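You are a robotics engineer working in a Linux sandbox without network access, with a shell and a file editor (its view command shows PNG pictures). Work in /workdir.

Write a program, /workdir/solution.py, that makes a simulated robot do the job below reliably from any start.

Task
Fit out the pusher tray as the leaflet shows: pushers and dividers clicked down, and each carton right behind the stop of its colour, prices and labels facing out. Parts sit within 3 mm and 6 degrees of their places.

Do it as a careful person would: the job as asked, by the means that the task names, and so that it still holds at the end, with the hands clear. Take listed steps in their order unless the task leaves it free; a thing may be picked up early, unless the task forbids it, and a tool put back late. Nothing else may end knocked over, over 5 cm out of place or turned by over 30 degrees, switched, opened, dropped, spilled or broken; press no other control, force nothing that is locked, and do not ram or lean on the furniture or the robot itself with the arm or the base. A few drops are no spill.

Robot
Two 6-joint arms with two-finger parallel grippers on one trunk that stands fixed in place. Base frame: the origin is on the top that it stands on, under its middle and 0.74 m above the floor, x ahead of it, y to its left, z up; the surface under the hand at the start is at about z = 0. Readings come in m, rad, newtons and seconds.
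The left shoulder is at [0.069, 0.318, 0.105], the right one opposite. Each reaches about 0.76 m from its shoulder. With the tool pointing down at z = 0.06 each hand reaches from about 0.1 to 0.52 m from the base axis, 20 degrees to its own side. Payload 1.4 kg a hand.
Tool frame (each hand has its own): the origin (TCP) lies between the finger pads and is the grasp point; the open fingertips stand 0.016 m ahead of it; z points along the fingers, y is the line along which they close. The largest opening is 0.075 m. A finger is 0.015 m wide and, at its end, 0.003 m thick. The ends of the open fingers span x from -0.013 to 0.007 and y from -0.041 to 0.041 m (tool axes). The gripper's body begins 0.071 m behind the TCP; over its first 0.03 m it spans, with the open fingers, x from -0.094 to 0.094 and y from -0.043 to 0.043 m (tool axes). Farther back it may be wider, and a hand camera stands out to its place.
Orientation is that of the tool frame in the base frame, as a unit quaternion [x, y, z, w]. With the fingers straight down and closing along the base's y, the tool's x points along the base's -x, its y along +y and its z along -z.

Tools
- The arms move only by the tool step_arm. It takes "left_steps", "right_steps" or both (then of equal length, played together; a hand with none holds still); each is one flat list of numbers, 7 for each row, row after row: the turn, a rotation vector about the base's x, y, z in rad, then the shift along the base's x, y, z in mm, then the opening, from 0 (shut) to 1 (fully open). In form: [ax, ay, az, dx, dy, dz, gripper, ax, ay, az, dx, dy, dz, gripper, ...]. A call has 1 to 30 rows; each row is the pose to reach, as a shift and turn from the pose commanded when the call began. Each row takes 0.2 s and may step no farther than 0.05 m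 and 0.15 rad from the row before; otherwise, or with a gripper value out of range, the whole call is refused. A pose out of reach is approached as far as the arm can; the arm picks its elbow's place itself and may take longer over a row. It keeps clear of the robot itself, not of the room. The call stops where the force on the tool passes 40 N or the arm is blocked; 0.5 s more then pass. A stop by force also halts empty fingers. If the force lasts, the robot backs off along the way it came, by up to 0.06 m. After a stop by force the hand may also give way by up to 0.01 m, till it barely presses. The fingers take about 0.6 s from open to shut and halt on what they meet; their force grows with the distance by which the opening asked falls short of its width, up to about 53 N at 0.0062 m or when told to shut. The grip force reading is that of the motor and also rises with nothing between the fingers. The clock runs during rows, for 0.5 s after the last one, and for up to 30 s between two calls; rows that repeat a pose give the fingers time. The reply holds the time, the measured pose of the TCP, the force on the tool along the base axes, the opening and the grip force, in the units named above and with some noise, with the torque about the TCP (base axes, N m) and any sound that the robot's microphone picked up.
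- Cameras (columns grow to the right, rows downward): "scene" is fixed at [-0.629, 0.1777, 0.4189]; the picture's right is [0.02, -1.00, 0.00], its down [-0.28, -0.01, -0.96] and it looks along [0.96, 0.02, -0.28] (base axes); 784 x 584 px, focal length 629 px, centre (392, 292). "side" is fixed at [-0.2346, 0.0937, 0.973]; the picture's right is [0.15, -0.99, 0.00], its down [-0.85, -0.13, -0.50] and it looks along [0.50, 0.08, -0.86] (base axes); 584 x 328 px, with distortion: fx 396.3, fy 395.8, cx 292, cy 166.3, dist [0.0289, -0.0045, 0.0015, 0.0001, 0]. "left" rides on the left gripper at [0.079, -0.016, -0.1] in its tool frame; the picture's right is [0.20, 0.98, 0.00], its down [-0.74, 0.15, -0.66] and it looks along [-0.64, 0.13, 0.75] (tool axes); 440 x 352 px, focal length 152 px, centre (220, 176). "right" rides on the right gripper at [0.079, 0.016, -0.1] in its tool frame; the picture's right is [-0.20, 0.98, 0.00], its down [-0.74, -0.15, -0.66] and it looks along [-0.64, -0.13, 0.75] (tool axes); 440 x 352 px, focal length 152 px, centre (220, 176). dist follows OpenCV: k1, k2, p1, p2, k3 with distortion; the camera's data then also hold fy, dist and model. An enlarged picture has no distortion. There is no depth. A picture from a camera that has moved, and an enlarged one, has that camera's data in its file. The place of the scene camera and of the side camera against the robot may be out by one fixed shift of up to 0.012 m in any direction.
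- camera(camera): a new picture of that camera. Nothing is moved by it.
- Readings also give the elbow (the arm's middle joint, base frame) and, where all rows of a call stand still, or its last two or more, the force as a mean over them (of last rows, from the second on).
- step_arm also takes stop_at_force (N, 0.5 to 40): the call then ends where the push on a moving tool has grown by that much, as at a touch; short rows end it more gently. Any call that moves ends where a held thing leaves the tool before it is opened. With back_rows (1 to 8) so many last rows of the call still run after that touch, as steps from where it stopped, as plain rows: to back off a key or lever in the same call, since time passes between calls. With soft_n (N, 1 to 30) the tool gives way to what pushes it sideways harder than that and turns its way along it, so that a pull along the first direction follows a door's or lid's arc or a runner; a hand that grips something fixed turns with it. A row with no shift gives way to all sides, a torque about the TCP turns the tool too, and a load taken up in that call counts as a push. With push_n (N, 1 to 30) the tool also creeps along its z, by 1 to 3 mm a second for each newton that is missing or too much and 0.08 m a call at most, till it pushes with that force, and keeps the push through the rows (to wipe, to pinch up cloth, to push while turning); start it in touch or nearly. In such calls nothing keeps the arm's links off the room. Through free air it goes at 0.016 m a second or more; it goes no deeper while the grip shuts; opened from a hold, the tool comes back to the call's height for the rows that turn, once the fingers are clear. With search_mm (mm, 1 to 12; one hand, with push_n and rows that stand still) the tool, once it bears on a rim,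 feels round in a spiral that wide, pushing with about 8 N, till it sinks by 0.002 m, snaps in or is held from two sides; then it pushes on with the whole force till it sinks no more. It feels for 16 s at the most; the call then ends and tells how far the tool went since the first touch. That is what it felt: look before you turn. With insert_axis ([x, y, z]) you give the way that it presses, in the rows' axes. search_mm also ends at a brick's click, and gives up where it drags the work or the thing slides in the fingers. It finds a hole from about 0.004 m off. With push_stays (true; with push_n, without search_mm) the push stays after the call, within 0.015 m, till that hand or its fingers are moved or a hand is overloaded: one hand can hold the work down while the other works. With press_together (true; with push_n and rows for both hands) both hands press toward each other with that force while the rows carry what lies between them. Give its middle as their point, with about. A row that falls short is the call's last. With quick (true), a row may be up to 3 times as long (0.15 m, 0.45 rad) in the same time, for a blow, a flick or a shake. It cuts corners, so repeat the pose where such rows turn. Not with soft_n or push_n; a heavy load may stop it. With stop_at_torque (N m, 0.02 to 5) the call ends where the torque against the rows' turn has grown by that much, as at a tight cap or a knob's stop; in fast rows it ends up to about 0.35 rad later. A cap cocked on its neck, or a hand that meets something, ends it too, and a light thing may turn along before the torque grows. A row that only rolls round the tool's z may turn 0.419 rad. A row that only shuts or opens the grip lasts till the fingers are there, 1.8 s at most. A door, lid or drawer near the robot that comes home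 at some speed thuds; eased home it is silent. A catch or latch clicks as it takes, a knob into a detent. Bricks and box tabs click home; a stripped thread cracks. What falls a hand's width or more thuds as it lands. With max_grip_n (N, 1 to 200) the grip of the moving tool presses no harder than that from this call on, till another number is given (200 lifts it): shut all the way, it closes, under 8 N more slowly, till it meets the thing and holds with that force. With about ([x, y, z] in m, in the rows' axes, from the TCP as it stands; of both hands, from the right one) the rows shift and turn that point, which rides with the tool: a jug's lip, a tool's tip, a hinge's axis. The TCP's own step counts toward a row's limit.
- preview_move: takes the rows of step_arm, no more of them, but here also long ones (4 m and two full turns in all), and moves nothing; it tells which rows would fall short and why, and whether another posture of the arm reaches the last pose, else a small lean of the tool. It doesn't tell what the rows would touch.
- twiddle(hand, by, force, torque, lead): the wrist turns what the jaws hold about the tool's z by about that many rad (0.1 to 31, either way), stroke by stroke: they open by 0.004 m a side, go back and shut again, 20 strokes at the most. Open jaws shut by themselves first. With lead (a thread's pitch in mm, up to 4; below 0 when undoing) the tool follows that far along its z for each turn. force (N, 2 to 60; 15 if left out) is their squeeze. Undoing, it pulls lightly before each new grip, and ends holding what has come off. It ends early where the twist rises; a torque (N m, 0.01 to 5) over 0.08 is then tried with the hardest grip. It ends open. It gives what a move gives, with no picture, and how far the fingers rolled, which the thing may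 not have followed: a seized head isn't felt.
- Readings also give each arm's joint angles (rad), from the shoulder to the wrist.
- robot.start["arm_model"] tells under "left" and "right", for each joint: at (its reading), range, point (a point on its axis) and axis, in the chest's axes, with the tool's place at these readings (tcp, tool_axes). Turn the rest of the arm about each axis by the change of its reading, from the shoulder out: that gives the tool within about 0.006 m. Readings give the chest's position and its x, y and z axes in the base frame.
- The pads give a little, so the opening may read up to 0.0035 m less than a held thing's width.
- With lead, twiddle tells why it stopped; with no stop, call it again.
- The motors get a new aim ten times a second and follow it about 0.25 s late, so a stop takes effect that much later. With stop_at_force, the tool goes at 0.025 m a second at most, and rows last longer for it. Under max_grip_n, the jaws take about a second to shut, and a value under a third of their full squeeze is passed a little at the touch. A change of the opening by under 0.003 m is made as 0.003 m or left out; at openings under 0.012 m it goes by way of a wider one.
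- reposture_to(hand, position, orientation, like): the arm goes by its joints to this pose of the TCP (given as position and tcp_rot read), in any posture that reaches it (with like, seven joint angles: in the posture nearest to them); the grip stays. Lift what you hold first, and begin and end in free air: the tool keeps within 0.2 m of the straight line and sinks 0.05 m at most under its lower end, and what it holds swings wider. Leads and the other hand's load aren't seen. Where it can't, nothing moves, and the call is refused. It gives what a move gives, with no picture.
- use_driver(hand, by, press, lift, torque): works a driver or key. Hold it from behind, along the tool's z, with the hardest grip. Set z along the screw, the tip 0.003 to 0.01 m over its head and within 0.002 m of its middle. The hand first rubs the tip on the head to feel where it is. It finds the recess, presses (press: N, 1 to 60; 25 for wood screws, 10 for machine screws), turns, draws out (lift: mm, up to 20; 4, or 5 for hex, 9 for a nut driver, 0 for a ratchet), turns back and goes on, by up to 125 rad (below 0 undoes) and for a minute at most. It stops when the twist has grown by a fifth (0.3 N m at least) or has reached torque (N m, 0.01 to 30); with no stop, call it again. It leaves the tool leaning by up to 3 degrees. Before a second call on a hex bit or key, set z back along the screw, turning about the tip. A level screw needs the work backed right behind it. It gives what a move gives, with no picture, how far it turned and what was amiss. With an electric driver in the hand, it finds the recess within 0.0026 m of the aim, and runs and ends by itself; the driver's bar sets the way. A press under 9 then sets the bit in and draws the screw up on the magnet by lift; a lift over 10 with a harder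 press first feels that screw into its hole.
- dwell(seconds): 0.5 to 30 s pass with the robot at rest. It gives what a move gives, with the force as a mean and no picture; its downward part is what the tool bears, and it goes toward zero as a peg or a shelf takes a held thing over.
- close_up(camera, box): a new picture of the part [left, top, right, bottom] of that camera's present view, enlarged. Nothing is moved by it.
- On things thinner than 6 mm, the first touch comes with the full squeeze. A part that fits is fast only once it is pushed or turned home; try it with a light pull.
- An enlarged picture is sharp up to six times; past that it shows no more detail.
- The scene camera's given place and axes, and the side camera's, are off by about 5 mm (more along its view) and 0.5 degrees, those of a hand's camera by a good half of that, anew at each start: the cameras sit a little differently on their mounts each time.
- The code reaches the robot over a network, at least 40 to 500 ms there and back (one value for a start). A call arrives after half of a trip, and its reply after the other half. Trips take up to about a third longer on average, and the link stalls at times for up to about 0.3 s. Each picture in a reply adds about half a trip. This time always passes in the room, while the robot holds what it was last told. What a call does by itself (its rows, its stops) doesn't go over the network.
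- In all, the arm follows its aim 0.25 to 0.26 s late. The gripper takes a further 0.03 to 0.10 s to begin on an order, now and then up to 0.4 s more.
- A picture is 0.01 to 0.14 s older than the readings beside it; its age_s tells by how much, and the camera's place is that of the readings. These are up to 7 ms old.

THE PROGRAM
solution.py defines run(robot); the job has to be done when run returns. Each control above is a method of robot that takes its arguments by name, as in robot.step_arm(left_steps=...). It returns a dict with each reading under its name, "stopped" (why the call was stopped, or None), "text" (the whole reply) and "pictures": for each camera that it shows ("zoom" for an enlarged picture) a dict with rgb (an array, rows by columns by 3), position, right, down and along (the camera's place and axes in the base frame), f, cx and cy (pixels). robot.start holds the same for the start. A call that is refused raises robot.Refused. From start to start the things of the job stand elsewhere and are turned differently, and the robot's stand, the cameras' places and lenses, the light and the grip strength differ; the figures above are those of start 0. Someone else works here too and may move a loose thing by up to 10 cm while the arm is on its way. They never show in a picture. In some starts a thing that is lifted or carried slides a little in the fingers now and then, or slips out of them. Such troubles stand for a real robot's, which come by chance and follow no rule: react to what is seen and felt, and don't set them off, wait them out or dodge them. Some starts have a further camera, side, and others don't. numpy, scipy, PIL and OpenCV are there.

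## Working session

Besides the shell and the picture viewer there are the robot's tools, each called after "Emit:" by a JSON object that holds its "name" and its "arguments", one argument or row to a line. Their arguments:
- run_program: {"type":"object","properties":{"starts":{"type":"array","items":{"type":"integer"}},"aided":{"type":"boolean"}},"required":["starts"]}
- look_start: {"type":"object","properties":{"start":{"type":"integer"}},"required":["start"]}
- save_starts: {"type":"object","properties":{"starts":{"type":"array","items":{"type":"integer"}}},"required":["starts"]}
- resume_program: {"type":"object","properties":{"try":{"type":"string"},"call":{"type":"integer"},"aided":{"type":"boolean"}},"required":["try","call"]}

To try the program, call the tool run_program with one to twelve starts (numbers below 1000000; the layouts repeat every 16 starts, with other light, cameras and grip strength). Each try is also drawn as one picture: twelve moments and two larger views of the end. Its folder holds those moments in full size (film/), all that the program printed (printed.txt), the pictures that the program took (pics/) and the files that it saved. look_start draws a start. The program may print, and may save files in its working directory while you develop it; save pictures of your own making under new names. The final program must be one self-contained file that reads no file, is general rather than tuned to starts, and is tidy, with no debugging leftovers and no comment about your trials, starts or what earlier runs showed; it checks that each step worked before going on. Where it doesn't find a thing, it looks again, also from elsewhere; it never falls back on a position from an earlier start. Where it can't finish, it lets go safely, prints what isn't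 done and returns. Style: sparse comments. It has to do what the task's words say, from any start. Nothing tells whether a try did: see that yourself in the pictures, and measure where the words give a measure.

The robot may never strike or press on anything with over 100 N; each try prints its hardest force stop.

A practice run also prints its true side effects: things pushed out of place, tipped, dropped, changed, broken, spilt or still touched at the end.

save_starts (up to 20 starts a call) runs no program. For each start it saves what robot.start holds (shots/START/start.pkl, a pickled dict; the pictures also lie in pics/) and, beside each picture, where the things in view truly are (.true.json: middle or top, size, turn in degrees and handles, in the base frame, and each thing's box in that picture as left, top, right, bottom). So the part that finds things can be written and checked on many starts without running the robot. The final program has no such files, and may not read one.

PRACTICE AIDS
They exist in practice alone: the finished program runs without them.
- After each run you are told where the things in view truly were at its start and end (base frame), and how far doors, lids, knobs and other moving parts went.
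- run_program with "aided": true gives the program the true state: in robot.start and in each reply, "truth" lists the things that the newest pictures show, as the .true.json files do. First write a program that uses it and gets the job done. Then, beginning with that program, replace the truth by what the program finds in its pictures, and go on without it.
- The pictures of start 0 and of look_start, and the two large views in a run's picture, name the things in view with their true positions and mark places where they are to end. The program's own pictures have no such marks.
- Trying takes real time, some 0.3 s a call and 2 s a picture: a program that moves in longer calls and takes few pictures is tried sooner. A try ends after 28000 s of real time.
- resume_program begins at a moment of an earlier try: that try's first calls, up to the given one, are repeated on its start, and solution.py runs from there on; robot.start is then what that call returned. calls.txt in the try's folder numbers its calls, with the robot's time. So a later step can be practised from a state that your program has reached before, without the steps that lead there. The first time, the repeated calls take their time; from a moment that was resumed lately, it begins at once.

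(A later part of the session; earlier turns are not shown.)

```bash
cd /workdir; cat src/52_survey.py src/55_plan.py
```

```text
# ---------------------------------------------------------------- finding the things

def nearby(T, step, heights=(0,)):
    return [shift(x, y, z) @ T for x, y in itertools.product((0, -step, step), repeat=2) for z in heights]


@lru_cache
def assembly(seats):
    """The tray as one shape with the parts of these seats."""
    return Shape(TRAY.solids + [Solid(place(seat.at, s.corners) / MM, s.bevel / MM, s.rgb)
                                for seat in seats for s in seat.kind.shape.solids])


def best_fit(views, shape, starts, prior, reach):
    """The best of several fits in the first view, refined in all; prior gives the belief for each start."""
    T = max((Fit(views[:1], shape, S, prior(S), np.geomspace(reach, 1, 5), 9) for S in starts), key=lambda fit: fit.score).T
    return Fit(views, shape, T, prior(T), (2.5, 2, 1.5, 1, 0.7))


class Survey(World):
    """Finds the things and keeps track of them with the hand cameras."""

    def __init__(self, robot):
        super().__init__(robot)
        self.lookouts = {arm: lookouts(arm) for arm in self.arms}
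        self.sightings = []

    def shoot(self, arm):
        return Shot(arm, self.other(arm), self.robot.camera(camera=arm.side)['pictures'][arm.side])

    def outlook(self, space, P, need, earlier=(), normal=None):
        """The free posture, unlike the earlier ones, that best shows the points; and how well it shows each.

        With a normal, the points are on a face that is to be seen squarely."""
        arm, Q = space.arm, self.lookouts[space.arm]
        C = arm.camera(Q)
        worth = sharpness(C, P) * (1 if normal is None else (unit(C[:, None, :3, 3] - P) @ normal) ** 2)
        bias = np.exp(-0.06 * np.abs(Q - arm.q) @ (2, 1, 1, 1, 1, 0.5))
        for q in earlier:
            bias *= 1 - np.exp(-np.sum((C - arm.camera(q))[:, :3, 3] ** 2, 1) / 0.16 ** 2 - np.sum((Q - q) ** 2, 1) / 1.6 ** 2)
        gain, best = bias * (worth @ need), (0, None, None)
        for i in np.argsort(-gain)[:200]:
            if gain[i] > 1.1 * best[0] and space.clearance(Q[i, None], arm.gap)[0] > 0.022:
                to = P - C[i, :3, 3]
                depth = cast(space.obstacles + arm.body(Q[i], arm.gap), C[i, :3, 3], unit(to))[0]
                shown = worth[i] * (depth > np.linalg.norm(to, axis=1) - 0.025)
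                if bias[i] * (shown @ need) > best[0]:
                    best = bias[i] * (shown @ need), Q[i], shown
        return best[1:]

    def tour(self, arm, P, most, enough=0.0, earlier=()):
        """Yields shots of the points from several sides, until they have been seen well enough."""
        self.park(self.other(arm))
        self.ascend(arm)
        need, earlier = np.ones(len(P)), list(earlier)
        for _ in range(most):
            q, shown = self.outlook(self.space(arm), P, need / need.mean(), earlier)
            if q is None or need.mean() < enough:
                return
            earlier.append(q)
            try:
                self.travel(arm, q, None if arm.load else OPEN)
            except NoWay:
                continue
            need *= 1 - 0.6 * shown
            yield self.shoot(arm)

    def scan(self, P, most):
        """Shots of a part of the table, each arm taking the points nearer to it."""
        far, shots = cdist(P, [arm.foot for arm in self.arms]), []
        for k in (1, 0):
            mine = (far.argmin(1) == k) & (far.min(1) > 0.1)
            for shot in self.tour(self.arms[k], P[mine], most, 0.1) if mine.sum() > 2 else ():
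                for u in (0.25, 0.75):
                    shot.enlarge(shot.wide.size * (u, 0.25), shot.wide.size / 2)
                shots.append(shot)
        return shots

    def inspect(self, P, count, earlier=()):
        """Close shots of one thing."""
        shots = []
        for arm in sorted(self.arms, key=lambda arm: np.linalg.norm(arm.foot - P.mean(0)) + bool(arm.load)):
            for shot in self.tour(arm, P, count - len(shots), earlier=[s.q for s in earlier if s.arm is arm]):
                shot.enlarge_on(P)
                shots.append(shot)
            if len(shots) == count:
                break
        return shots

    def rise(self):
        for arm in self.arms:
            T = arm.tool()
            lifted = arm.joints(frame((*T[:2, 3], max(T[2, 3], 0.165)), T[:3, :3]))
            lifted[3] = min(lifted[3], 1.5)
            arm.move([lifted, np.array([arm.q[0], -0.62, 1.95, 1.42, PI / 2, 0])])

    def lock_on(self, shot, T, spread):
        """Fits the tray in a shot whose camera may be turned by that much."""
        C, grid = shot.C, np.arange(-3, 4) * 2 * DEG
        starts = [C @ turn(a, b) @ inv(C) @ T for a in grid for b in grid if np.hypot(a, b) < spread + DEG]
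        return best_fit(shot.views([]), TRAY, starts, lambda S: belief(S, 0.02, 0.01, 0.05, 0.05), 7)

    def tray_in(self, shot):
        area = np.mgrid[-0.1:0.7:0.05, -0.5:0.7:0.05].reshape(2, -1).T
        guesses = Evidence([shot], [], area).guesses(TRAY_KIND, 6)
        fits = [Fit(shot.views([])[:1], TRAY, S, belief(S, 0.03, 0.02, 0.08, 0.1), (16, 11, 8, 5, 3, 2, 1), 10)
                for T in guesses for S in (T @ turn(z=k * PI / 2) for k in range(4))]
        fits = [self.lock_on(shot, fit.T, 2 * DEG) for fit in sorted(fits, key=lambda fit: -fit.score)[:4]]
        return [fit for fit in fits if fit.seen > 70]

    def find_tray(self):
        fits = []
        for arm, heading in itertools.product(self.arms, (0, -0.8, -0.4, 0.6, -1.3)):
            self.travel(arm, np.array([heading * np.sign(arm.foot[1]), -0.3, 1.75, 1.43, PI / 2, 0]))
            fits += self.tray_in(self.shoot(arm))
            best = max(fits, key=lambda fit: fit.score, default=None)
            log('tray?', arm.side, heading, best and (round(best.score, 2), round(best.seen), best.T[:3, 3] * 1e3))  #D
            if best and best.score > (0.6 if heading == 0 else 0.5):
                self.tray.spot = Spot(TRAY_KIND.settled(best.T))
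                return arm
        raise Trouble('the tray was not found')

    def calibrate(self, arm):
        good, P = 0, place(self.tray.T, [(x, y, 0.022) for x in (-0.1, 0, 0.1) for y in (-0.09, 0.085)])
        for shot in self.tour(arm, P, 14):
            shot.enlarge_on(place(self.tray.T, TRAY.corners * 1.1))
            fit = self.lock_on(shot, self.tray.T, (6, 6, 4, 2, 2, 2)[good] * DEG)
            log('tray', arm.side, round(fit.score, 2), round(fit.seen), offset(self.tray.T, fit.T) * U)  #D
            if fit.score > 0.4 and fit.seen > 100:
                good += 1
                self.sightings.append(Sighting(shot, self.tray.spot, fit))
                adjust(self.arms, self.sightings)
                self.bounds = [(self.tray.T, WALL), (self.tray.T, LEAFLET_ZONE)]
            if good == 6:
                return
        if good < 3:
            raise Trouble(f'the {arm.side} camera does not make out the tray')

    def fixed(self):
        return [t for t in self.things if t.clicked]

    def tray_moved(self, T):
        spot = Spot(TRAY_KIND.settled(T))
        for thing in self.things:
            if thing.seat or thing is self.tray:
                thing.spot = spot

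    def tray_seen(self, shot, order=1):
        """The tray as fitted to a shot, beginning with its first or its last picture."""
        T, fixed = self.tray.T, self.fixed()
        views, shape = shot.views(self.scene(self.tray, *fixed))[::order], assembly(tuple(t.seat for t in fixed))
        fit = best_fit(views, shape, nearby(T, 3 * MM), lambda S: belief(S, 0.004, 0.003, 0.01, 0.01), 3.5)
        if fit.score < 0.5:
            starts = [S @ turn(z=a * DEG) for S in nearby(T, 8 * MM) for a in (-3, 0, 3)]
            fit = max(fit, best_fit(views, shape, starts, lambda S: belief(S, 0.008, 0.003, 0.01, 0.04), 6), key=lambda f: f.score)
        log('   tray', shot.arm.side, '%.2f' % fit.score, round(fit.seen), offset(T, fit.T) * U)  #D
        keep('tray', shot, fit)  #D
        return fit

    def tray_fit(self, shot):
        """Where the tray is for the hand that took the shot. If it isn't there, it is searched for."""
        T, fit = self.tray.T, self.tray_seen(shot)
        if fit.score < 0.36:
            self.seek_tray(Kind('tray', assembly(tuple(t.seat for t in self.fixed())), ['dark', 'grey'], rests=UPRIGHT))
            raise Trouble('the tray was not where it had been')
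        if np.linalg.norm((fit.T - T)[:2, 3]) > 4 * MM or abs(yaw_of(inv(T) @ fit.T)) > 0.9 * DEG:
            self.tray_moved(fit.T)
        self.sightings.append(Sighting(shot, self.tray.spot, fit))
        return fit.T

    def aligned(self, shots, T):
        """Those of the shots that show the tray well, with their cameras shifted so that it is at T."""
        fits = [self.tray_seen(shot, -1) for shot in shots]
        for shot, fit in zip(shots, fits):
            shot.correction = T @ inv(fit.T) @ shot.correction
        return [shot for shot, fit in zip(shots, fits) if fit.score > 0.45]

    def seek_tray(self, kind):
        P = self.area()
        P = P[np.linalg.norm(P - self.tray.T[:3, 3], axis=1) < 0.2]
        shots, others = self.scan(self.unhidden(P), 3), self.scene(self.tray, *(t for t in self.things if t.seat))
        guesses = Evidence(shots, others + self.bounds[:1], P).guesses(kind, 8, yaw_of(self.tray.T) + np.arange(-42, 43, 3) * DEG)
        best = max((Match(kind, T, shots, others) for T in [self.tray.T] + guesses), key=lambda match: match.score)
        log('   tray again', '%.2f' % best.score, offset(self.tray.T, best.T) * U)  #D
        if best.score > 0.4:
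            self.tray_moved(best.T)

    def adopt(self, thing, match):
        self.sightings = [s for s in self.sightings if s.spot is not thing.spot]
        thing.leave(Spot(match.T))
        self.sightings += [Sighting(shot, thing.spot, fit) for shot, fit in match.fits.items()
                           if fit.score > 0.4 and thing is not self.leaflet]

    def vacant(self, kind, T):
        P = place(T, kind.shape.points)
        return all((t.shape.distance(place(inv(t.T), P)) < (3 * MM if t.kind is kind else -2 * MM)).mean() < 0.3
                   for t in self.things if t.T is not None)

    def best_match(self, kind, evidence, shots, count, fallen):
        def guesses():
            if kind in STOP_KINDS.values() and self.holder.spot:
                pockets = np.array([self.holder.T @ shift(x, 0, 0.012) for x in POCKETS])
                yield pockets[evidence.support(evidence.field(kind), kind, pockets).argmax()]
            if kind is LEAFLET_KIND:
                yield from evidence.guesses(kind, 10, yaw_of(self.tray.T) + np.arange(-20, 21, 2.5) * DEG)
            else:
                yield from evidence.guesses(kind, count)
            if fallen:
                yield from evidence.askew(kind, count // 2)

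        best = None
        for T in guesses():
            match = Match(kind, T, shots, self.scene(), 14 if kind is LEAFLET_KIND else 8)
            if self.vacant(kind, match.T) and (best is None or match.score > best.score):
                best = match
                if best.score > 0.64:
                    break
        rng = np.random.default_rng(count)
        for k in range(30 if best and fallen and best.score < 0.64 else 1 if best else 0):
            T = best.T @ nudge(rng.normal(size=6) * np.repeat((0.003, 0.003 / kind.shape.radius), 3) * (k > 0))
            best = max(best, Match(kind, T, shots, self.scene(), 4), key=lambda match: match.score)
        return best

    def missing(self):
        return [t for t in self.things if t.T is None]

    def find(self, shots, P):
        """Searches the shots for the missing things, round the points. What is doubtful gets a closer look."""
        sought = self.missing()
        for attempt in range(4):
            if not self.missing() or not shots:
                break
            evidence, failed = Evidence(shots, self.scene() + self.bounds[:1], P), set()
            for thing in self.missing():
                fallen = thing.last is not None
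                match = thing.kind not in failed and self.best_match(thing.kind, evidence, shots, 12 + 10 * attempt, fallen)
                sure = 0.3 if thing is self.leaflet else 0.55
                if match and attempt and 0.2 < match.score < sure:
                    closer = self.inspect(place(match.T, thing.shape.corners), 2)
                    match = Match(thing.kind, match.T, closer or shots, self.scene())
                    shots, sure = shots + closer, min(sure, 0.45) if attempt > fallen else sure
                log('find', attempt, thing.name, match and ('%.2f' % match.score, round(match.seen), match.T[:3, 3] * 1e3, match.T[2, :3]))  #D
                if match and match.score > sure:
                    self.adopt(thing, match)
                    evidence.explain(match.T, thing.shape)
                else:
                    failed.add(thing.kind)
        adjust(self.arms, self.sightings)
        for thing in sought:
            if thing.spot:
                self.refine(thing, shots)
        adjust(self.arms, self.sightings)

    def refine(self, thing, shots):
        """Fits a found thing once more, and tells its front from its back."""
        closer, others = [], self.scene(thing)
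        for _ in range(4):
            T = Match(thing.kind, thing.T, shots + closer, others, 4).T
            flip, margin = facing(thing.kind, T, shots + closer, others) if thing.kind.marks else (np.eye(4), 9)
            log('refine', thing.name, offset(thing.T, T) * U, round(margin, 1))  #D
            if margin > 3.5:
                break
            closer += self.inspect(place(T, thing.shape.corners), 2, closer)
        self.adopt(thing, Match(thing.kind, T @ flip, shots + closer, others, 3))

    def area(self):
        """Points over the part of the table that the things may stand on."""
        grid = np.mgrid[-0.46:0.55:0.05, -0.27:0.36:0.05, 0.03:0.04].reshape(3, -1).T
        return place(self.bounds[0][0], grid)

    def unhidden(self, P):
        T, shape = self.bounds[1]
        return P[shape.distance(place(inv(T), P)) > -0.03]

    def survey(self):
        self.rise()
        first = self.find_tray()
        self.bounds = [(self.tray.T, WALL), (self.tray.T, LEAFLET_ZONE)]
        for arm in (first, self.other(first)):
            self.calibrate(arm)
        self.find(self.scan(self.unhidden(self.area()), 12), self.area())
        if self.leaflet.spot:
            self.bounds[1] = self.leaflet.T, LEAFLET_BULK
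        known = self.scene(self.leaflet) + [(frame(arm.foot), ARM_FOOT) for arm in self.arms]
        self.table = ConvexHull(np.vstack([place(T, shape.corners)[:, :2] for T, shape in known]))
        self.floor = 0.0

    def review(self, shots, things):
        """Forgets those of the things that the shots should show and don't. Tells whether there were any."""
        gone = []
        for thing in things:
            match = Match(thing.kind, thing.T, shots, self.scene(thing), 6, 2)
            log('   review', thing.name, '%.2f' % match.score, round(match.seen), '%.1f' % (1e3 * thing.kind.distance(thing.T, match.T)))  #D
            if match.seen > 60 and (match.score < 0.25 or match.score > 0.5 and thing.kind.distance(thing.T, match.T) > 0.014):
                gone.append(thing)
        for thing in gone:
            thing.leave(None)
        return bool(gone)

    def loose(self, P=None, reach=0.0):
        """The things that rest outside the tray; all, or those near the points."""
        return [t for t in self.things[2:] if t.spot and not t.seat
                and (P is None or t.shape.distance(place(inv(t.T), P)).min() < reach)]

    def seek(self):
        """Looks for the missing things round where they last were, then farther and farther."""
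        for reach in (0.13, 0.26, 2.0):
            lost = [t for t in self.missing() if t is not self.leaflet]
            if not lost:
                return
            P = self.area()
            if all(t.last is not None for t in lost):
                P = P[cdist(P[:, :2], [place(t.last, t.shape.middle)[:2] for t in lost]).min(1) < reach]
            shots = self.scan(self.unhidden(P), 3 + len(P) // 25) if len(P) else []
            if shots:
                self.review(shots, self.loose(P, 0.03))
                self.find(shots, P)


# ---------------------------------------------------------------- choosing grasps

class Seat:
    """A place in the tray, the offsets by which a part comes in, the points where it is pressed to click, the height up
    to which it has to stay upright and how far off it may look (mm); and how hard the hand that holds it pushes (N)."""

    def __init__(self, kind, at, entry, push=0, buttons=(), upright=30, play=5):
        self.kind, self.at, self.push = kind, shift(*np.array(at) * MM), push
        self.upright, self.play = upright * MM, play * MM
        self.entry, self.buttons = ([shift(*np.array(p) * MM) for p in points] for points in (entry, buttons))

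    def posture(self, arm, S, E, G):
        X = S @ E
        return arm.leaning(X @ G, X[:3, 3]) if E[2, 3] > self.upright else arm.joints(X @ G)


def stages():
    walls, lanes = lane_places()
    return [[Seat(PUSHER_KIND, (x, 0, FLOOR), [(0, 0, 16)], 8, [(0, -12, 10), (0, -68, 10), (0, 67, 34), (0, -12, 10)])
             for x in lanes],
            [Seat(DIVIDER_KIND, (x, 0, FLOOR), [(aside, 0, 82), (0, 0, 16)], 35, [(0, y, 52) for y in (0, -62, 62, 0)])
             for x, aside in zip(walls, (-5, 2, 2, 0))],
            [Seat(STOP_KINDS[c], (x, -90.7, FLOOR), [(0, 0, 21)], 11, play=3.5) for x, c in zip(lanes, LANES)],
            [Seat(CARTON_KINDS[c], (x, -73, 22.3), [(0, 30, 49), (0, 30, 34), (0, 2.5, 6)], upright=50, play=2.9)
             for x, c in zip(lanes, LANES)]]


STAGES = stages()
DONE, ONWARD = -2, -1


def levelled(T, gap, skew=0.0):
    """Tool poses raised off the table and, unless they slant much, set to close level (or at a skew); the direction
    from which each is approached; and whether it can be used."""
    slanted = np.abs(T[..., 2, 1:2]) > 0.25
    y = unit(T[..., :3, 1] * np.where(slanted, 1, (1, 1, 0)) + (1e-6, 0, 0))
    x = unit(np.cross(y, T[..., :3, 2]) + (0, 1e-6, 0))
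    way = unit(UP - y * y[..., 2:])
    if skew:
        axis = np.cross(y, UP)
        x, y = (v * np.cos(skew) + np.cross(axis, v) * np.sin(skew)
                + axis * (axis * v).sum(-1, keepdims=True) * (1 - np.cos(skew)) for v in (x, y))
    L = T.copy()
    L[..., :3, :3] = np.stack([x, y, np.cross(x, y)], -1)
    L = shifted(L, 8 * MM * (T - L)[..., :3, 2])
    lift = np.maximum(0, -carried(L, np.array([(-0.011, 0, 0.016), (0.007, 0, 0.016)]))[..., 2].min(-1))
    L = shifted(L, lift[..., None] * UP)
    return L, way, (lift < 7 * MM) & (L[..., 2, 2] < -0.2) & (lowest(fingers(L, gap)) > -0.5 * MM)


def widened(opening, skew):
    return np.minimum(OPEN, opening + 0.028 * abs(skew))


def strain(arm, Q, grace=0.0):
    """What the first of the postures costs, with all of them within the joints' range."""
    margin = slack(Q) + grace
    tool = forward(Q[0])[3][..., 2, :3]
    cost = 2 * (1 - margin[0] / 0.25).clip(0) ** 2 + (1 - margin.min(0) / 0.06).clip(0)
    cost += 0.8 * (1 + tool[..., 2]) + 1.5 * (tool @ arm.mount[:3, 2] + 0.7).clip(0)
    return np.where(margin.min(0) > 0.02, cost, np.inf)


class Planner:
    """Finds the cheapest chain of grasps that takes a thing to a goal, by way of the table or from hand to hand.

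    A hold is an arm with a grasp. The goals are seats, or poses on the table."""

    def __init__(self, world, thing, goals):
        self.world, self.thing, self.goals = world, thing, goals
        self.grasps = thing.kind.grasps + ([thing.grasp] if thing.arm else [])
        self.G, self.opening, self.parting, cost = (
            np.array([getattr(g, name) for g in self.grasps]) for name in ('G', 'opening', 'parting', 'cost'))
        self.grace = np.array([bool(thing.arm) and g is thing.grasp for g in self.grasps])
        self.extra = {arm: cost.copy() for arm in world.arms}
        for arm, grasp in thing.failed_holds:
            D = inv(grasp.G) @ self.G
            self.extra[arm] += 2.0 * (np.linalg.norm(D[:, :3, 3], axis=1) < 0.012) * (D.trace(0, 1, 2) > 3.96)
        self.holds = list(itertools.product(world.arms, self.grasps))
        self.spaces = {arm: world.space(arm, thing, parked=True) for arm in world.arms}
        self.checked = set()

    def tightness(self, arm, Q, gap, cost, least, ample):
        """Adds to the costs for postures that come close to something."""
        i = np.flatnonzero(np.isfinite(cost))
        if len(i):
            clear = self.spaces[arm].clearance(Q[:, i].reshape(-1, 6), np.tile(gap[i], len(Q)), True)
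            clear = clear.reshape(len(Q), -1).min(0) + 2 * MM * self.grace[i]
            cost[i] += np.where(clear > least, 4 * (1 - clear / ample).clip(0) ** 2, np.inf)
        return cost

    def on_table(self, arm, X, skew=0.0, k=slice(None)):
        T, way, fine = levelled(X @ self.G[k], widened(self.opening[k], skew), skew)
        low, near, high = (shifted(T, d) for d in (0.003 * way, 0.03 * way, 0.03 * way + 0.04 * UP))
        Q = np.array([arm.joints(low), arm.joints(near), arm.leaning(high, high[..., :3, 3])])
        return Q, np.where(fine, strain(arm, Q) + self.extra[arm][k] + 4 * (1 - way[..., 2]), np.inf)

    def in_air(self, arm, X, k=slice(None)):
        Q = np.array([arm.joints(X @ self.G[k] @ shift(z=-back)) for back in (0, 0.03, 0.07)])
        margin = slack(Q).min(0)
        cost = 2 * (1 - margin / 0.3).clip(0) ** 2 + 0.5 * (1 + (X @ self.G[k])[..., 2, 2])
        return Q, np.where(margin > 0.08, cost + self.extra[arm][k], np.inf)

    def table_cost(self, arm, X, skew=0.0):
        Q, cost = self.on_table(arm, X, skew)
        return self.tightness(arm, Q, widened(self.opening, skew), cost + abs(skew) * 4, 2 * MM, 15 * MM)

    @cached_property
    def picks(self):
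        """What it costs to pick the thing up with each hold, and the skew for it. A standing divider gives way."""
        X = self.thing.T
        skews = np.array([0, -12, 12, -24, 24, -36, 36] if self.thing.kind is DIVIDER_KIND and X[2, 2] > 0.98 else [0]) * DEG
        cost = np.array([np.concatenate([self.table_cost(arm, X, skew) for arm in self.world.arms]) for skew in skews])
        return cost.min(0), skews[cost.argmin(0)]

    def seat_cost(self, arm, S, seat, flip):
        G = flip @ self.G
        Q = np.array([seat.posture(arm, S, E, G) for E in [np.eye(4), *seat.entry, shift(z=0.04)]])
        cost = np.where(levelled(S @ G, self.parting)[2], strain(arm, Q, 0.02 * self.grace) + self.extra[arm], np.inf)
        return self.tightness(arm, Q, self.parting, cost, 0.5 * MM, 8 * MM)

    @cached_property
    def ends(self):
        """The ways to finish as (goal, the thing's pose there), and what each costs with each hold."""
        kind, ends, costs = self.thing.kind, [], []
        for goal in self.goals:
            for F in kind.flips[:2 if kind is DIVIDER_KIND else 1]:
                seat = isinstance(goal, Seat)
                X = self.world.tray.T @ goal.at if seat else goal
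                ends.append((goal, X @ F))
                costs.append(np.concatenate([self.seat_cost(arm, X, goal, F) if seat else self.table_cost(arm, X @ F)
                                             for arm in self.world.arms]))
        return ends, np.array(costs)

    @cached_property
    def stations(self):
        """Poses for a change of grasp, whether each is in the air, and what each costs with each hold."""
        world, rng = self.world, np.random.default_rng(len(self.thing.failed_holds))
        spots = world.free_spots(self.thing, 300) if self.thing.kind not in STOP_KINDS.values() else np.zeros((0, 4, 4))
        P = rng.uniform((0.14, -0.15, 0.17), (0.42, 0.2, 0.34), (3000, 3))
        P = P[np.min([shape.distance(place(inv(T), P)) for T, shape in world.fixtures()], axis=0) > 0.12][:1200]
        air = np.array([frame(p, R) for p, R in zip(P, Rotation.random(len(P), rng).as_matrix())])
        air = air @ frame(-self.thing.shape.middle)
        cost = [np.vstack([way(arm, X)[1] + toll for way, poses, toll in ((self.on_table, spots, 1.5), (self.in_air, air, 3))
                           for X in np.array_split(poses[:, None], 80)]) for arm in world.arms]
        return np.concatenate([spots, air]), np.arange(len(cost[0])) >= len(spots), np.hstack(cost)

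    def fellows(self, n):
        """The holds that can take the thing from hold n in the air."""
        arm, grasp = self.holds[n]
        other = self.world.other(arm)
        if arm not in grasp.mates:
            count, hand = len(self.thing.kind.grasps), arm.hand(grasp.G, grasp.parting)
            grasp.mates[arm] = room(other.hand(self.G[:count], self.opening[:count]), hand, 3) > 7 * MM
        mates = np.append(grasp.mates[arm], False)[:len(self.grasps)]
        return np.concatenate([mates & (a is other) for a in self.world.arms])

    def posture(self, s, n):
        X, aloft, _ = self.stations
        arm, grasp = self.holds[n]
        return (self.in_air if aloft[s] else self.on_table)(arm, X[s], k=n % len(self.grasps))[0], grasp.opening

    def works(self, s, n, m):
        """Checks a change from hold n to hold m; what fails is struck from the costs."""
        _, aloft, cost = self.stations
        for k in (n, m):
            if (s, k) not in self.checked and cost[s, k] < np.inf:
                self.checked.add((s, k))
                if self.spaces[self.holds[k][0]].clearance(*self.posture(s, k), True).min() < 0.016:
                    cost[s, k] = np.inf
            if cost[s, k] == np.inf:
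                return False
        for j, k in ((n, m), (m, n)) if aloft[s] else ():
            (Q, gap), other = self.posture(s, k), self.holds[k][0]
            if Space(self.holds[j][0], other.body(Q[0], gap)).clearance(*self.posture(s, j)).min() < 4 * MM:
                cost[s, m] = np.inf
                return False
        return True

    def search(self, most=np.inf):
        """The plan's cost and its steps as (arm, grasp, pose at which it ends, how), or None."""
        thing, (ends, finish) = self.thing, self.ends
        if thing.arm:
            begin = np.array([0 if hold == (thing.arm, thing.grasp) else np.inf for hold in self.holds])
        else:
            begin = self.picks[0]
        last = finish.min(0)
        guess = np.minimum(last, last.min() + 3)
        heap = sorted((c + guess[n], c, n, -1, -1) for n, c in enumerate(begin) if c + guess[n] < np.inf)
        reached, checks = {}, 0

        def offer(n, targets):
            _, aloft, cost = self.stations
            s = np.flatnonzero(cost[:, n] < np.inf)
            total = cost[s, n, None] + cost[np.ix_(s, targets)]
            total[np.ix_(aloft[s], ~self.fellows(n)[targets])] = np.inf
            for k in np.flatnonzero(total.min(0, initial=np.inf) < np.inf):
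                c = reached[n][0] + total[:, k].min()
                heapq.heappush(heap, (c + guess[targets[k]], c, targets[k], n, s[total[:, k].argmin()]))

        while heap and heap[0][0] < most and checks < 600:
            _, c, m, n, s = heapq.heappop(heap)
            if m == DONE:
                goal, X = ends[finish[:, n].argmin()]
                steps = [(*self.holds[n], X, goal)]
                while reached[n][1] >= 0:
                    _, n, s = reached[n]
                    steps.insert(0, (*self.holds[n], self.stations[0][s], 'air' if self.stations[1][s] else 'table'))
                return c, steps, 0.0 if thing.arm else self.picks[1][n]
            if m == ONWARD:
                offer(n, [k for k in range(len(self.holds)) if k not in reached])
            elif m not in reached:
                checks += n >= 0
                if n >= 0 and not self.works(s, n, m):
                    offer(n, [m])
                    continue
                reached[m] = c, n, s
                heapq.heappush(heap, (c + last[m], c + last[m], DONE, m, -1))
                heapq.heappush(heap, (c + last.min() + 3, c, ONWARD, m, -1))
        return None
```

```bash
cd /workdir; cat src/50_world.py src/40_space.py src/42_kinds.py
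```

```text
# ---------------------------------------------------------------- the table and what stands on it

CRUISE = 0.13
CANOPY = Shape([box(-170, 170, -150, 140, 0, 350)])


class Thing:
    """A thing of the job: not found, resting at a spot, held by an arm or fitted into the tray."""

    def __init__(self, kind):
        self.kind, self.shape, self.name = kind, kind.shape, kind.name
        self.spot = self.arm = self.grasp = self.grip = self.seat = self.last = self.home = None
        self.failed_holds, self.presses_due, self.clicked, self.match = [], [], False, 0.0

    @property
    def T(self):
        if self.arm:
            return self.arm.tool() @ self.grip
        if self.seat:
            return self.spot.T @ self.seat.at
        return self.spot and self.spot.T

    def take(self, arm, grasp, grip):
        self.leave(None)
        self.arm, self.grasp, self.grip, self.match, arm.load = arm, grasp, grip, 0.0, self

    def regrip(self, T):
        """Notes where the held thing is in the tool's frame."""
        self.grip, self.grasp = T, Grasp(inv(T), self.grasp.width, self.grasp.squeeze, 0.0)

    def leave(self, spot, seat=None):
        if self.T is not None:
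            self.last = self.T
        if self.arm:
            self.arm.load = None
        self.arm, self.spot, self.seat = None, spot, seat


class World:
    """What is known of the things, and how the arms get about among them."""

    def __init__(self, robot):
        self.robot = robot
        self.arms = [Arm(robot, side) for side in ('left', 'right')]
        kinds = [TRAY_KIND, LEAFLET_KIND, HOLDER_KIND, *CARTON_KINDS.values(), *STOP_KINDS.values()]
        self.things = [Thing(kind) for kind in kinds + 3 * [PUSHER_KIND] + 4 * [DIVIDER_KIND]]
        self.tray, self.leaflet, self.holder = self.things[:3]
        self.bounds, self.floor, self.table = [], 0.1, None

    def other(self, arm):
        return self.arms[arm is self.arms[0]]

    def scene(self, *but):
        return [(t.T, t.shape) for t in self.things if t.T is not None and t not in but]

    def fixtures(self, but=None):
        return self.bounds + MAST + [(frame(arm.foot), ARM_FOOT) for arm in self.arms if arm is not but]

    def space(self, arm, but=None, parked=False):
        """What the arm has to keep clear of, with the other arm as it stands or parked."""
        other, load = self.other(arm), arm.load is not but and arm.load
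        body = other.body(self.rest_posture(other), OPEN) if parked else other.body(other.q, other.gap)
        return Space(arm, self.scene(but, arm.load, self.leaflet) + self.fixtures(arm) + body,
                     load and (load.grip, load.shape), self.floor)

    def free_spots(self, thing, count):
        """Upright poses, well clear of all else, on the part of the table that is known to be there."""
        low, high = self.table.min_bound, self.table.max_bound
        X = np.array([flat(*p) for p in np.random.default_rng(0).uniform((*low, 0), (*high, 2 * PI), (20 * count, 3))])
        corners = carried(X, thing.shape.corners)[..., :2]
        X = X[(corners @ self.table.equations[:, :2].T + self.table.equations[:, 2]).max((1, 2)) < 0]
        return X[room([(X, thing.shape)], self.scene(thing) + self.fixtures()) >= AMPLE][:count]

    def rest_posture(self, arm):
        side = np.sign(arm.foot[1])
        Q = np.array([(side * a, -0.62 - back, 1.95 + back, 1.42, PI / 2, 0)
                      for back in (0, 0.25, 0.45) for a in (1.0, 0.5, 1.6, 2.2, 0)] + [(side * 2.5, 0, 1.5, 1.35, PI / 2, 0)])
        body = arm.body(Q, OPEN)
        over_tray = room(body, [(self.tray.T, CANOPY)] if self.tray.spot else [])
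        return Q[(np.minimum(room(body, self.bounds + MAST), 0.025) + 0.1 * over_tray).argmax()]

    def travel(self, arm, q, opening=None):
        space, gap = self.space(arm), max(arm.gap, opening or 0)
        for floor in (min(CRUISE, *space.height(np.array([arm.aim, q]))) - 0.024, 0):
            space.floor = max(floor, self.floor)
            waypoints = space.route(arm.aim, q, gap)
            if waypoints:
                return arm.move(waypoints + [q], opening)
        raise NoWay(f'no free way for the {arm.side} arm')

    def ladder(self, arm, T, gap):
        """Postures straight up from a tool pose, to above all that stands on the table if the arm gets there."""
        poses = shifted(T, np.arange(0, 0.17, 0.016)[:, None] * UP)
        Q, space = arm.leaning(poses, poses[:, :3, 3]), self.space(arm)
        fine = slack(Q) > -0.4
        Q[1:] = Q[1:].clip(np.maximum(LOW, (-9, -9, BEND + 0.3, -9, -9, -9)) + 0.01, HIGH - 0.01)
        clear = space.clearance(Q, gap, True)
        fine &= clear > np.minimum(0.012, np.maximum.accumulate(clear) - 3 * MM)
        fine[1:] &= space.height(Q[:-1]) < CRUISE
        fine[0] = True
        return list(Q[np.logical_and.accumulate(fine)])

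    def descend(self, arm, T, opening=None):
        self.park(self.other(arm))
        rungs = self.ladder(arm, T, opening or arm.gap)
        self.travel(arm, rungs[-1], opening)
        if len(rungs) > 1:
            arm.move(rungs[-2::-1] + rungs[:1])

    def ascend(self, arm):
        rungs = self.ladder(arm, arm.tool(arm.aim), arm.gap)
        if len(rungs) > 1:
            arm.move(rungs[1:])

    def park(self, arm):
        q = self.rest_posture(arm)
        if np.abs(arm.aim - q).max() > 0.1:
            self.ascend(arm)
            self.travel(arm, q)


# ---------------------------------------------------------------- keeping clear

AMPLE = 0.03


def room(movers, obstacles, stride=1):
    """The least room between moving shapes [(poses, shape)] and fixed ones [(pose, shape)], for each pose."""
    least = np.full(len(movers[0][0]), AMPLE)
    if not obstacles:
        return least
    if len(least) > 400:
        return np.concatenate([room([(poses[k:k + 400], shape) for poses, shape in movers], obstacles, stride)
                               for k in range(0, len(least), 400)])
    middles = np.array([place(T, shape.middle) for T, shape in obstacles])
    radii = np.array([shape.radius for _, shape in obstacles])
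    for poses, shape in movers:
        P = carried(poses, shape.middle[None])[:, 0]
        near = cdist(middles, P) < radii[:, None] + shape.radius + AMPLE
        for k in np.flatnonzero(near.any(1)):
            back, other = inv(obstacles[k][0]), obstacles[k][1]
            i = np.flatnonzero(near[k])
            i = i[other.distance(place(back, P[i])) < shape.radius + least[i]]
            if len(i):
                M = (back @ poses[i])[:, :3].swapaxes(0, 1).astype(np.float32)
                X = M[..., :3] @ shape.points[::stride].T + M[..., 3:]
                d = (np.abs(X - other.middle[:, None, None]) - other.half[:, None, None]).max(0)
                close = d < least[i, None]
                d[close] = other.distance(X[:, close].T)
                least[i] = np.minimum(least[i], d.min(1))
    return least


def lowest(movers):
    return np.min([carried(poses, shape.corners)[..., 2].min(-1) for poses, shape in movers], axis=0)


class Space:
    """What one arm has to keep clear of; its load is (pose in the tool's frame, shape)."""

    def __init__(self, arm, obstacles, load=None, floor=0.0):
        self.arm, self.obstacles, self.load, self.floor = arm, obstacles, load, floor

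    def hand(self, body):
        return body[:4] + ([(body[2][0] @ self.load[0], self.load[1])] if self.load else [])

    def height(self, Q):
        return lowest(self.hand(self.arm.body(Q, self.arm.gap)))

    def clearance(self, Q, gap, grazing=False):
        """The room in each posture; grazing lets the fingers and the load touch the table."""
        body = self.arm.body(Q, gap)
        hand, links = self.hand(body), body[4:]
        back = inv(links[0][0])
        own = np.minimum(room(hand, [(frame(self.arm.foot), ARM_FOOT)]),
                         room([(back @ T, shape) for T, shape in hand], [(np.eye(4), LINKS[0])]))
        return np.min([room(hand, self.obstacles), room(links, self.obstacles) - 5 * MM, own - 7 * MM,
                       lowest(hand[2:4] if grazing else hand) - self.floor], axis=0)

    def route(self, start, goal, gap):
        """Waypoints from start to goal that keep clear, or None."""
        nodes = np.array([start, goal])
        ends = self.clearance(nodes, gap)
        rng = np.random.default_rng(1)
        weights, passes = np.array([1.5, 1, 1, 0.8, 0.7, 0.4]), {}

        def passable(i, j, margin):
            Q = np.linspace(nodes[i], nodes[j], int(np.abs((nodes[i] - nodes[j]) * weights).sum() / 0.06) + 4)
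            ease = [r - 2 * MM + 0.03 * np.abs(Q - q).sum(1) for r, q in zip(ends, (start, goal))]
            need = np.minimum(margin, np.minimum(*ease))
            return all((self.clearance(Q[k::4], gap) >= need[k::4]).all() for k in (2, 0, 1, 3))

        for margin, count in ((0.022, 0), (0.022, 40), (0.018, 80), (0.012, 120), (np.clip(ends.min() - MM, 0.004, 0.008), 0)):
            t = rng.uniform(-0.4, 1.4, (4 * count, 1)).clip(0, 1)
            Q = start + t * (goal - start) + rng.normal(size=(len(t), 6)) * rng.uniform(0.03, 0.5, t.shape)
            Q[:, 1] -= rng.uniform(0, 0.6, len(Q))
            Q = Q[slack(Q) > 0.05][:count]
            if len(Q):
                nodes = np.vstack([nodes, Q[self.clearance(Q, gap) > margin]])
            cost = cdist(nodes * weights, nodes * weights) + 0.2
            for _ in range(60):
                path = shortest(cost, 0, 1)
                if not path:
                    break
                for i, j in zip(path, path[1:]):
                    if (i, j, margin) not in passes:
                        passes[i, j, margin] = passes[j, i, margin] = passable(i, j, margin)
                    if not passes[i, j, margin]:
                        cost[i, j] = cost[j, i] = 0
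                        break
                else:
                    return list(nodes[path[1:]])
        return None


def shortest(cost, start, goal):
    before = dijkstra(cost, indices=start, return_predecessors=True)[1]
    path = [goal]
    while before[path[0]] >= 0:
        path.insert(0, before[path[0]])
    return path if path[0] == start else None


# ---------------------------------------------------------------- kinds of things

def rests_of(shape):
    """The poses in which a shape stays on a level top."""
    weights = [ConvexHull(s.corners).volume for s in shape.solids]
    centre = np.average([s.corners.mean(0) for s in shape.solids], axis=0, weights=weights)
    rests = []
    for *n, d in ConvexHull(shape.corners).equations:
        T = frame((0, 0, -d), Rotation.align_vectors([-UP], [n])[0].as_matrix())
        P, c = place(T, shape.corners), place(T, centre)
        margin = -(ConvexHull(P[P[:, 2] < 0.1 * MM, :2]).equations @ (*c[:2], 1)).max()
        if margin > 0.12 * c[2] and not any(R[2, :3] @ T[2, :3] > 0.995 for R in rests):
            rests.append(T)
    return sorted(rests, key=lambda T: -T[2, 2])


class Grasp:
    """The tool's pose on a thing, the width between the pads, their squeeze and how unwelcome the grasp is."""

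    def __init__(self, G, width, squeeze, cost):
        self.G, self.width, self.squeeze, self.cost, self.mates = G, width, squeeze, cost, {}
        self.opening, self.parting = min(OPEN, width + 0.024), min(OPEN, width + 0.011)


def pinch(point, axis, width, bite=8, squeeze=200, cost=0.0):
    """Grasps from all round a closing axis, with the fingertips so far beyond the point (mm)."""
    k = 'xyz'.index(axis)
    y, z = np.eye(3)[k], np.eye(3)[k - 1]
    G = frame(np.array(point) * MM, np.c_[np.cross(y, z), y, z])
    return [Grasp(G @ turn(y=a * DEG) @ turn(z=roll) @ shift(z=(bite - 16) * MM), width * MM, squeeze, cost)
            for a in range(0, 360, 15) for roll in (0, PI)]


class Kind:
    """A sort of thing. Its flips leave its shape as it is; its marks tell them apart."""

    def __init__(self, name, shape, stuff, axes='', rests=None, marks=None, pinches=()):
        self.name, self.shape, self.marks, self.pinches = name, shape, marks, pinches
        self.stuff = [STUFF[s] for s in stuff]
        self.flips = [np.eye(4)] + [frame(shape.middle) @ turn(**{a: PI}) @ frame(-shape.middle) for a in axes]
        self.rests = rests or rests_of(shape)

    def distance(self, A, B):
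        P = self.shape.corners
        return min(np.linalg.norm(place(A @ F, P) - place(B, P), axis=1).max() for F in self.flips)

    def settled(self, T):
        """The nearest pose of rest."""
        m = place(T, self.shape.middle)
        R = min((R @ F for R in self.rests for F in self.flips),
                key=lambda R: np.linalg.norm(R[2, :3] - T[2, :3]) + 10 * abs(place(R, self.shape.middle)[2] - m[2]))
        R = turn(z=yaw_of(T @ inv(R))) @ R
        return shift(*(m - place(R, self.shape.middle))[:2]) @ R

    def at_rest(self, T, within=MM):
        return self.distance(self.settled(T), T) < within

    @cached_property
    def grasps(self):
        """The grasps in which only the pads touch the thing."""
        grasps = sum(self.pinches, [])
        G, width = np.array([g.G for g in grasps]), np.array([g.width for g in grasps])
        body = [(G, PALM)] + [(G @ shift(0.079, y, -0.1), CAMERA) for y in (-0.016, 0.016)]
        own = [(np.eye(4), self.shape)]
        fine = (room(fingers(G, width + 6 * MM), own) > 0.5 * MM) & (room(body, own) > 8 * MM)
        return list(itertools.compress(grasps, fine))

    @cached_property
    def probes(self):
        """Points on the thing and points just beside it."""
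        rng = np.random.default_rng(0)
        on = rng.permutation(self.shape.skin(0.007))
        off = on[rng.integers(len(on), size=3000)] + unit(rng.normal(size=(3000, 3))) * 0.018
        return on, off[self.shape.distance(off) > 0.011]

    @cached_property
    def templates(self):
        """Each pose of rest on the table with the probes in it, one of which is over the origin."""
        templates = []
        for R in self.rests:
            raised = place(R, self.shape.corners)[:, 2].min() > 0.005
            if raised or any(np.allclose((R @ F)[2], S[2], atol=0.004) for S, _, _ in templates for F in self.flips):
                continue
            on, off = (P[np.abs(P[:, 2] - 0.049) < 0.05] for P in (place(R, P) for P in self.probes))
            anchor = on[np.linalg.norm((on[:110] - on.mean(0))[:, :2], axis=1).argmin()] * (1, 1, 0)
            templates.append((shift(*-anchor) @ R, on[:110] - anchor, off[:70] - anchor))
        return templates


def marks(shape, front, back):
    """Points on both faces, their normals, and whether they are printed over; front and back take x and z in mm."""
    w, d, h = shape.corners.max(0) / MM
    x, z = np.mgrid[8 - w:w - 7.9:(w - 8) / 2, 4:h - 3:4].reshape(2, -1)
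    return (np.vstack([np.c_[x, 0 * x + y, z] for y in (-d, d)]) * MM, np.repeat([(0, -1, 0), (0, 1, 0)], len(x), 0),
            np.r_[front(x, z), back(x, z)])


def stop_kind(c):
    price = marks(STOPS[c], lambda x, z: abs(z - 31) < 9, lambda x, z: z < 0)
    side = WIDTH[c] / 2 - 9
    pinches = [pinch((x, 0, z), 'y', 4, bite, cost=abs(x) / 40 + (z != 34) / 2)
               for x in (-side, 0, side) for z, bite in ((39, 6), (34, 8), (10, 8))]
    pinches += [pinch((0, 0, 22), 'x', WIDTH[c], 2, 20, 1), pinch((0, 0, 22), 'z', 44, 2, 20, 1)]
    return Kind(c + ' stop', STOPS[c], [c], 'zxy', [shift(z=0.012)] + rests_of(STOPS[c]), price, pinches)


def carton_kind(c):
    label = marks(CARTONS[c], lambda x, z: (abs(z - 71) < 16) | (np.hypot(x, z - 33) < 0.28 * WIDTH[c]),
                  lambda x, z: abs(z - 18.5) < 13)
    pinches = [pinch((x, 0, z), 'y', 30, 8, 9, 0.1 * (x != 0)) for x, z in ((0, 77), (-9, 77), (9, 77), (0, 48), (0, 19))]
    pinches += [pinch((0, 0, z), 'x', WIDTH[c], 8, 9, (WIDTH[c] - 36) / 30) for z in (77, 48, 19)]
    return Kind(c + ' carton', CARTONS[c], [c], 'zxy', marks=label, pinches=pinches)


UPRIGHT = [np.eye(4)]
TRAY_KIND = Kind('tray', TRAY, ['dark'], rests=UPRIGHT, pinches=[pinch((x, 84.3, 21), 'y', 8, 6) for x in (-25, 9)])
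LEAFLET_KIND = Kind('leaflet', LEAFLET, ['grey', 'dark'], rests=UPRIGHT)
HOLDER_KIND = Kind('stop holder', HOLDER, ['wood'], 'z', UPRIGHT)
PUSHER_KIND = Kind('pusher', PUSHER, ['grey', 'dark'], pinches=[
    pinch((0, 65, 20), 'x', 25), pinch((0, 70, 23), 'x', 25, cost=0.6), pinch((0, -45, 5), 'x', 28, 3, cost=3), pinch((0, 0, 5), 'x', 28, 3, cost=3),
    pinch((0, -45, 5), 'z', 10, 6, cost=2), pinch((0, 0, 5), 'z', 10, 6, cost=2)])
DIVIDER_KIND = Kind('divider', DIVIDER, ['grey'], 'z', pinches=[
    *(pinch((0, y, 34), 'x', 3, cost=(y / 50) ** 2) for y in (-60, -25, 0, 25, 60)),
    *(pinch((0, y, 26), 'z', 52, 5, 25, 1 + (y / 50) ** 2) for y in (-40, 0, 40))])
STOP_KINDS = {c: stop_kind(c) for c in LANES}
CARTON_KINDS = {c: carton_kind(c) for c in LANES}
```

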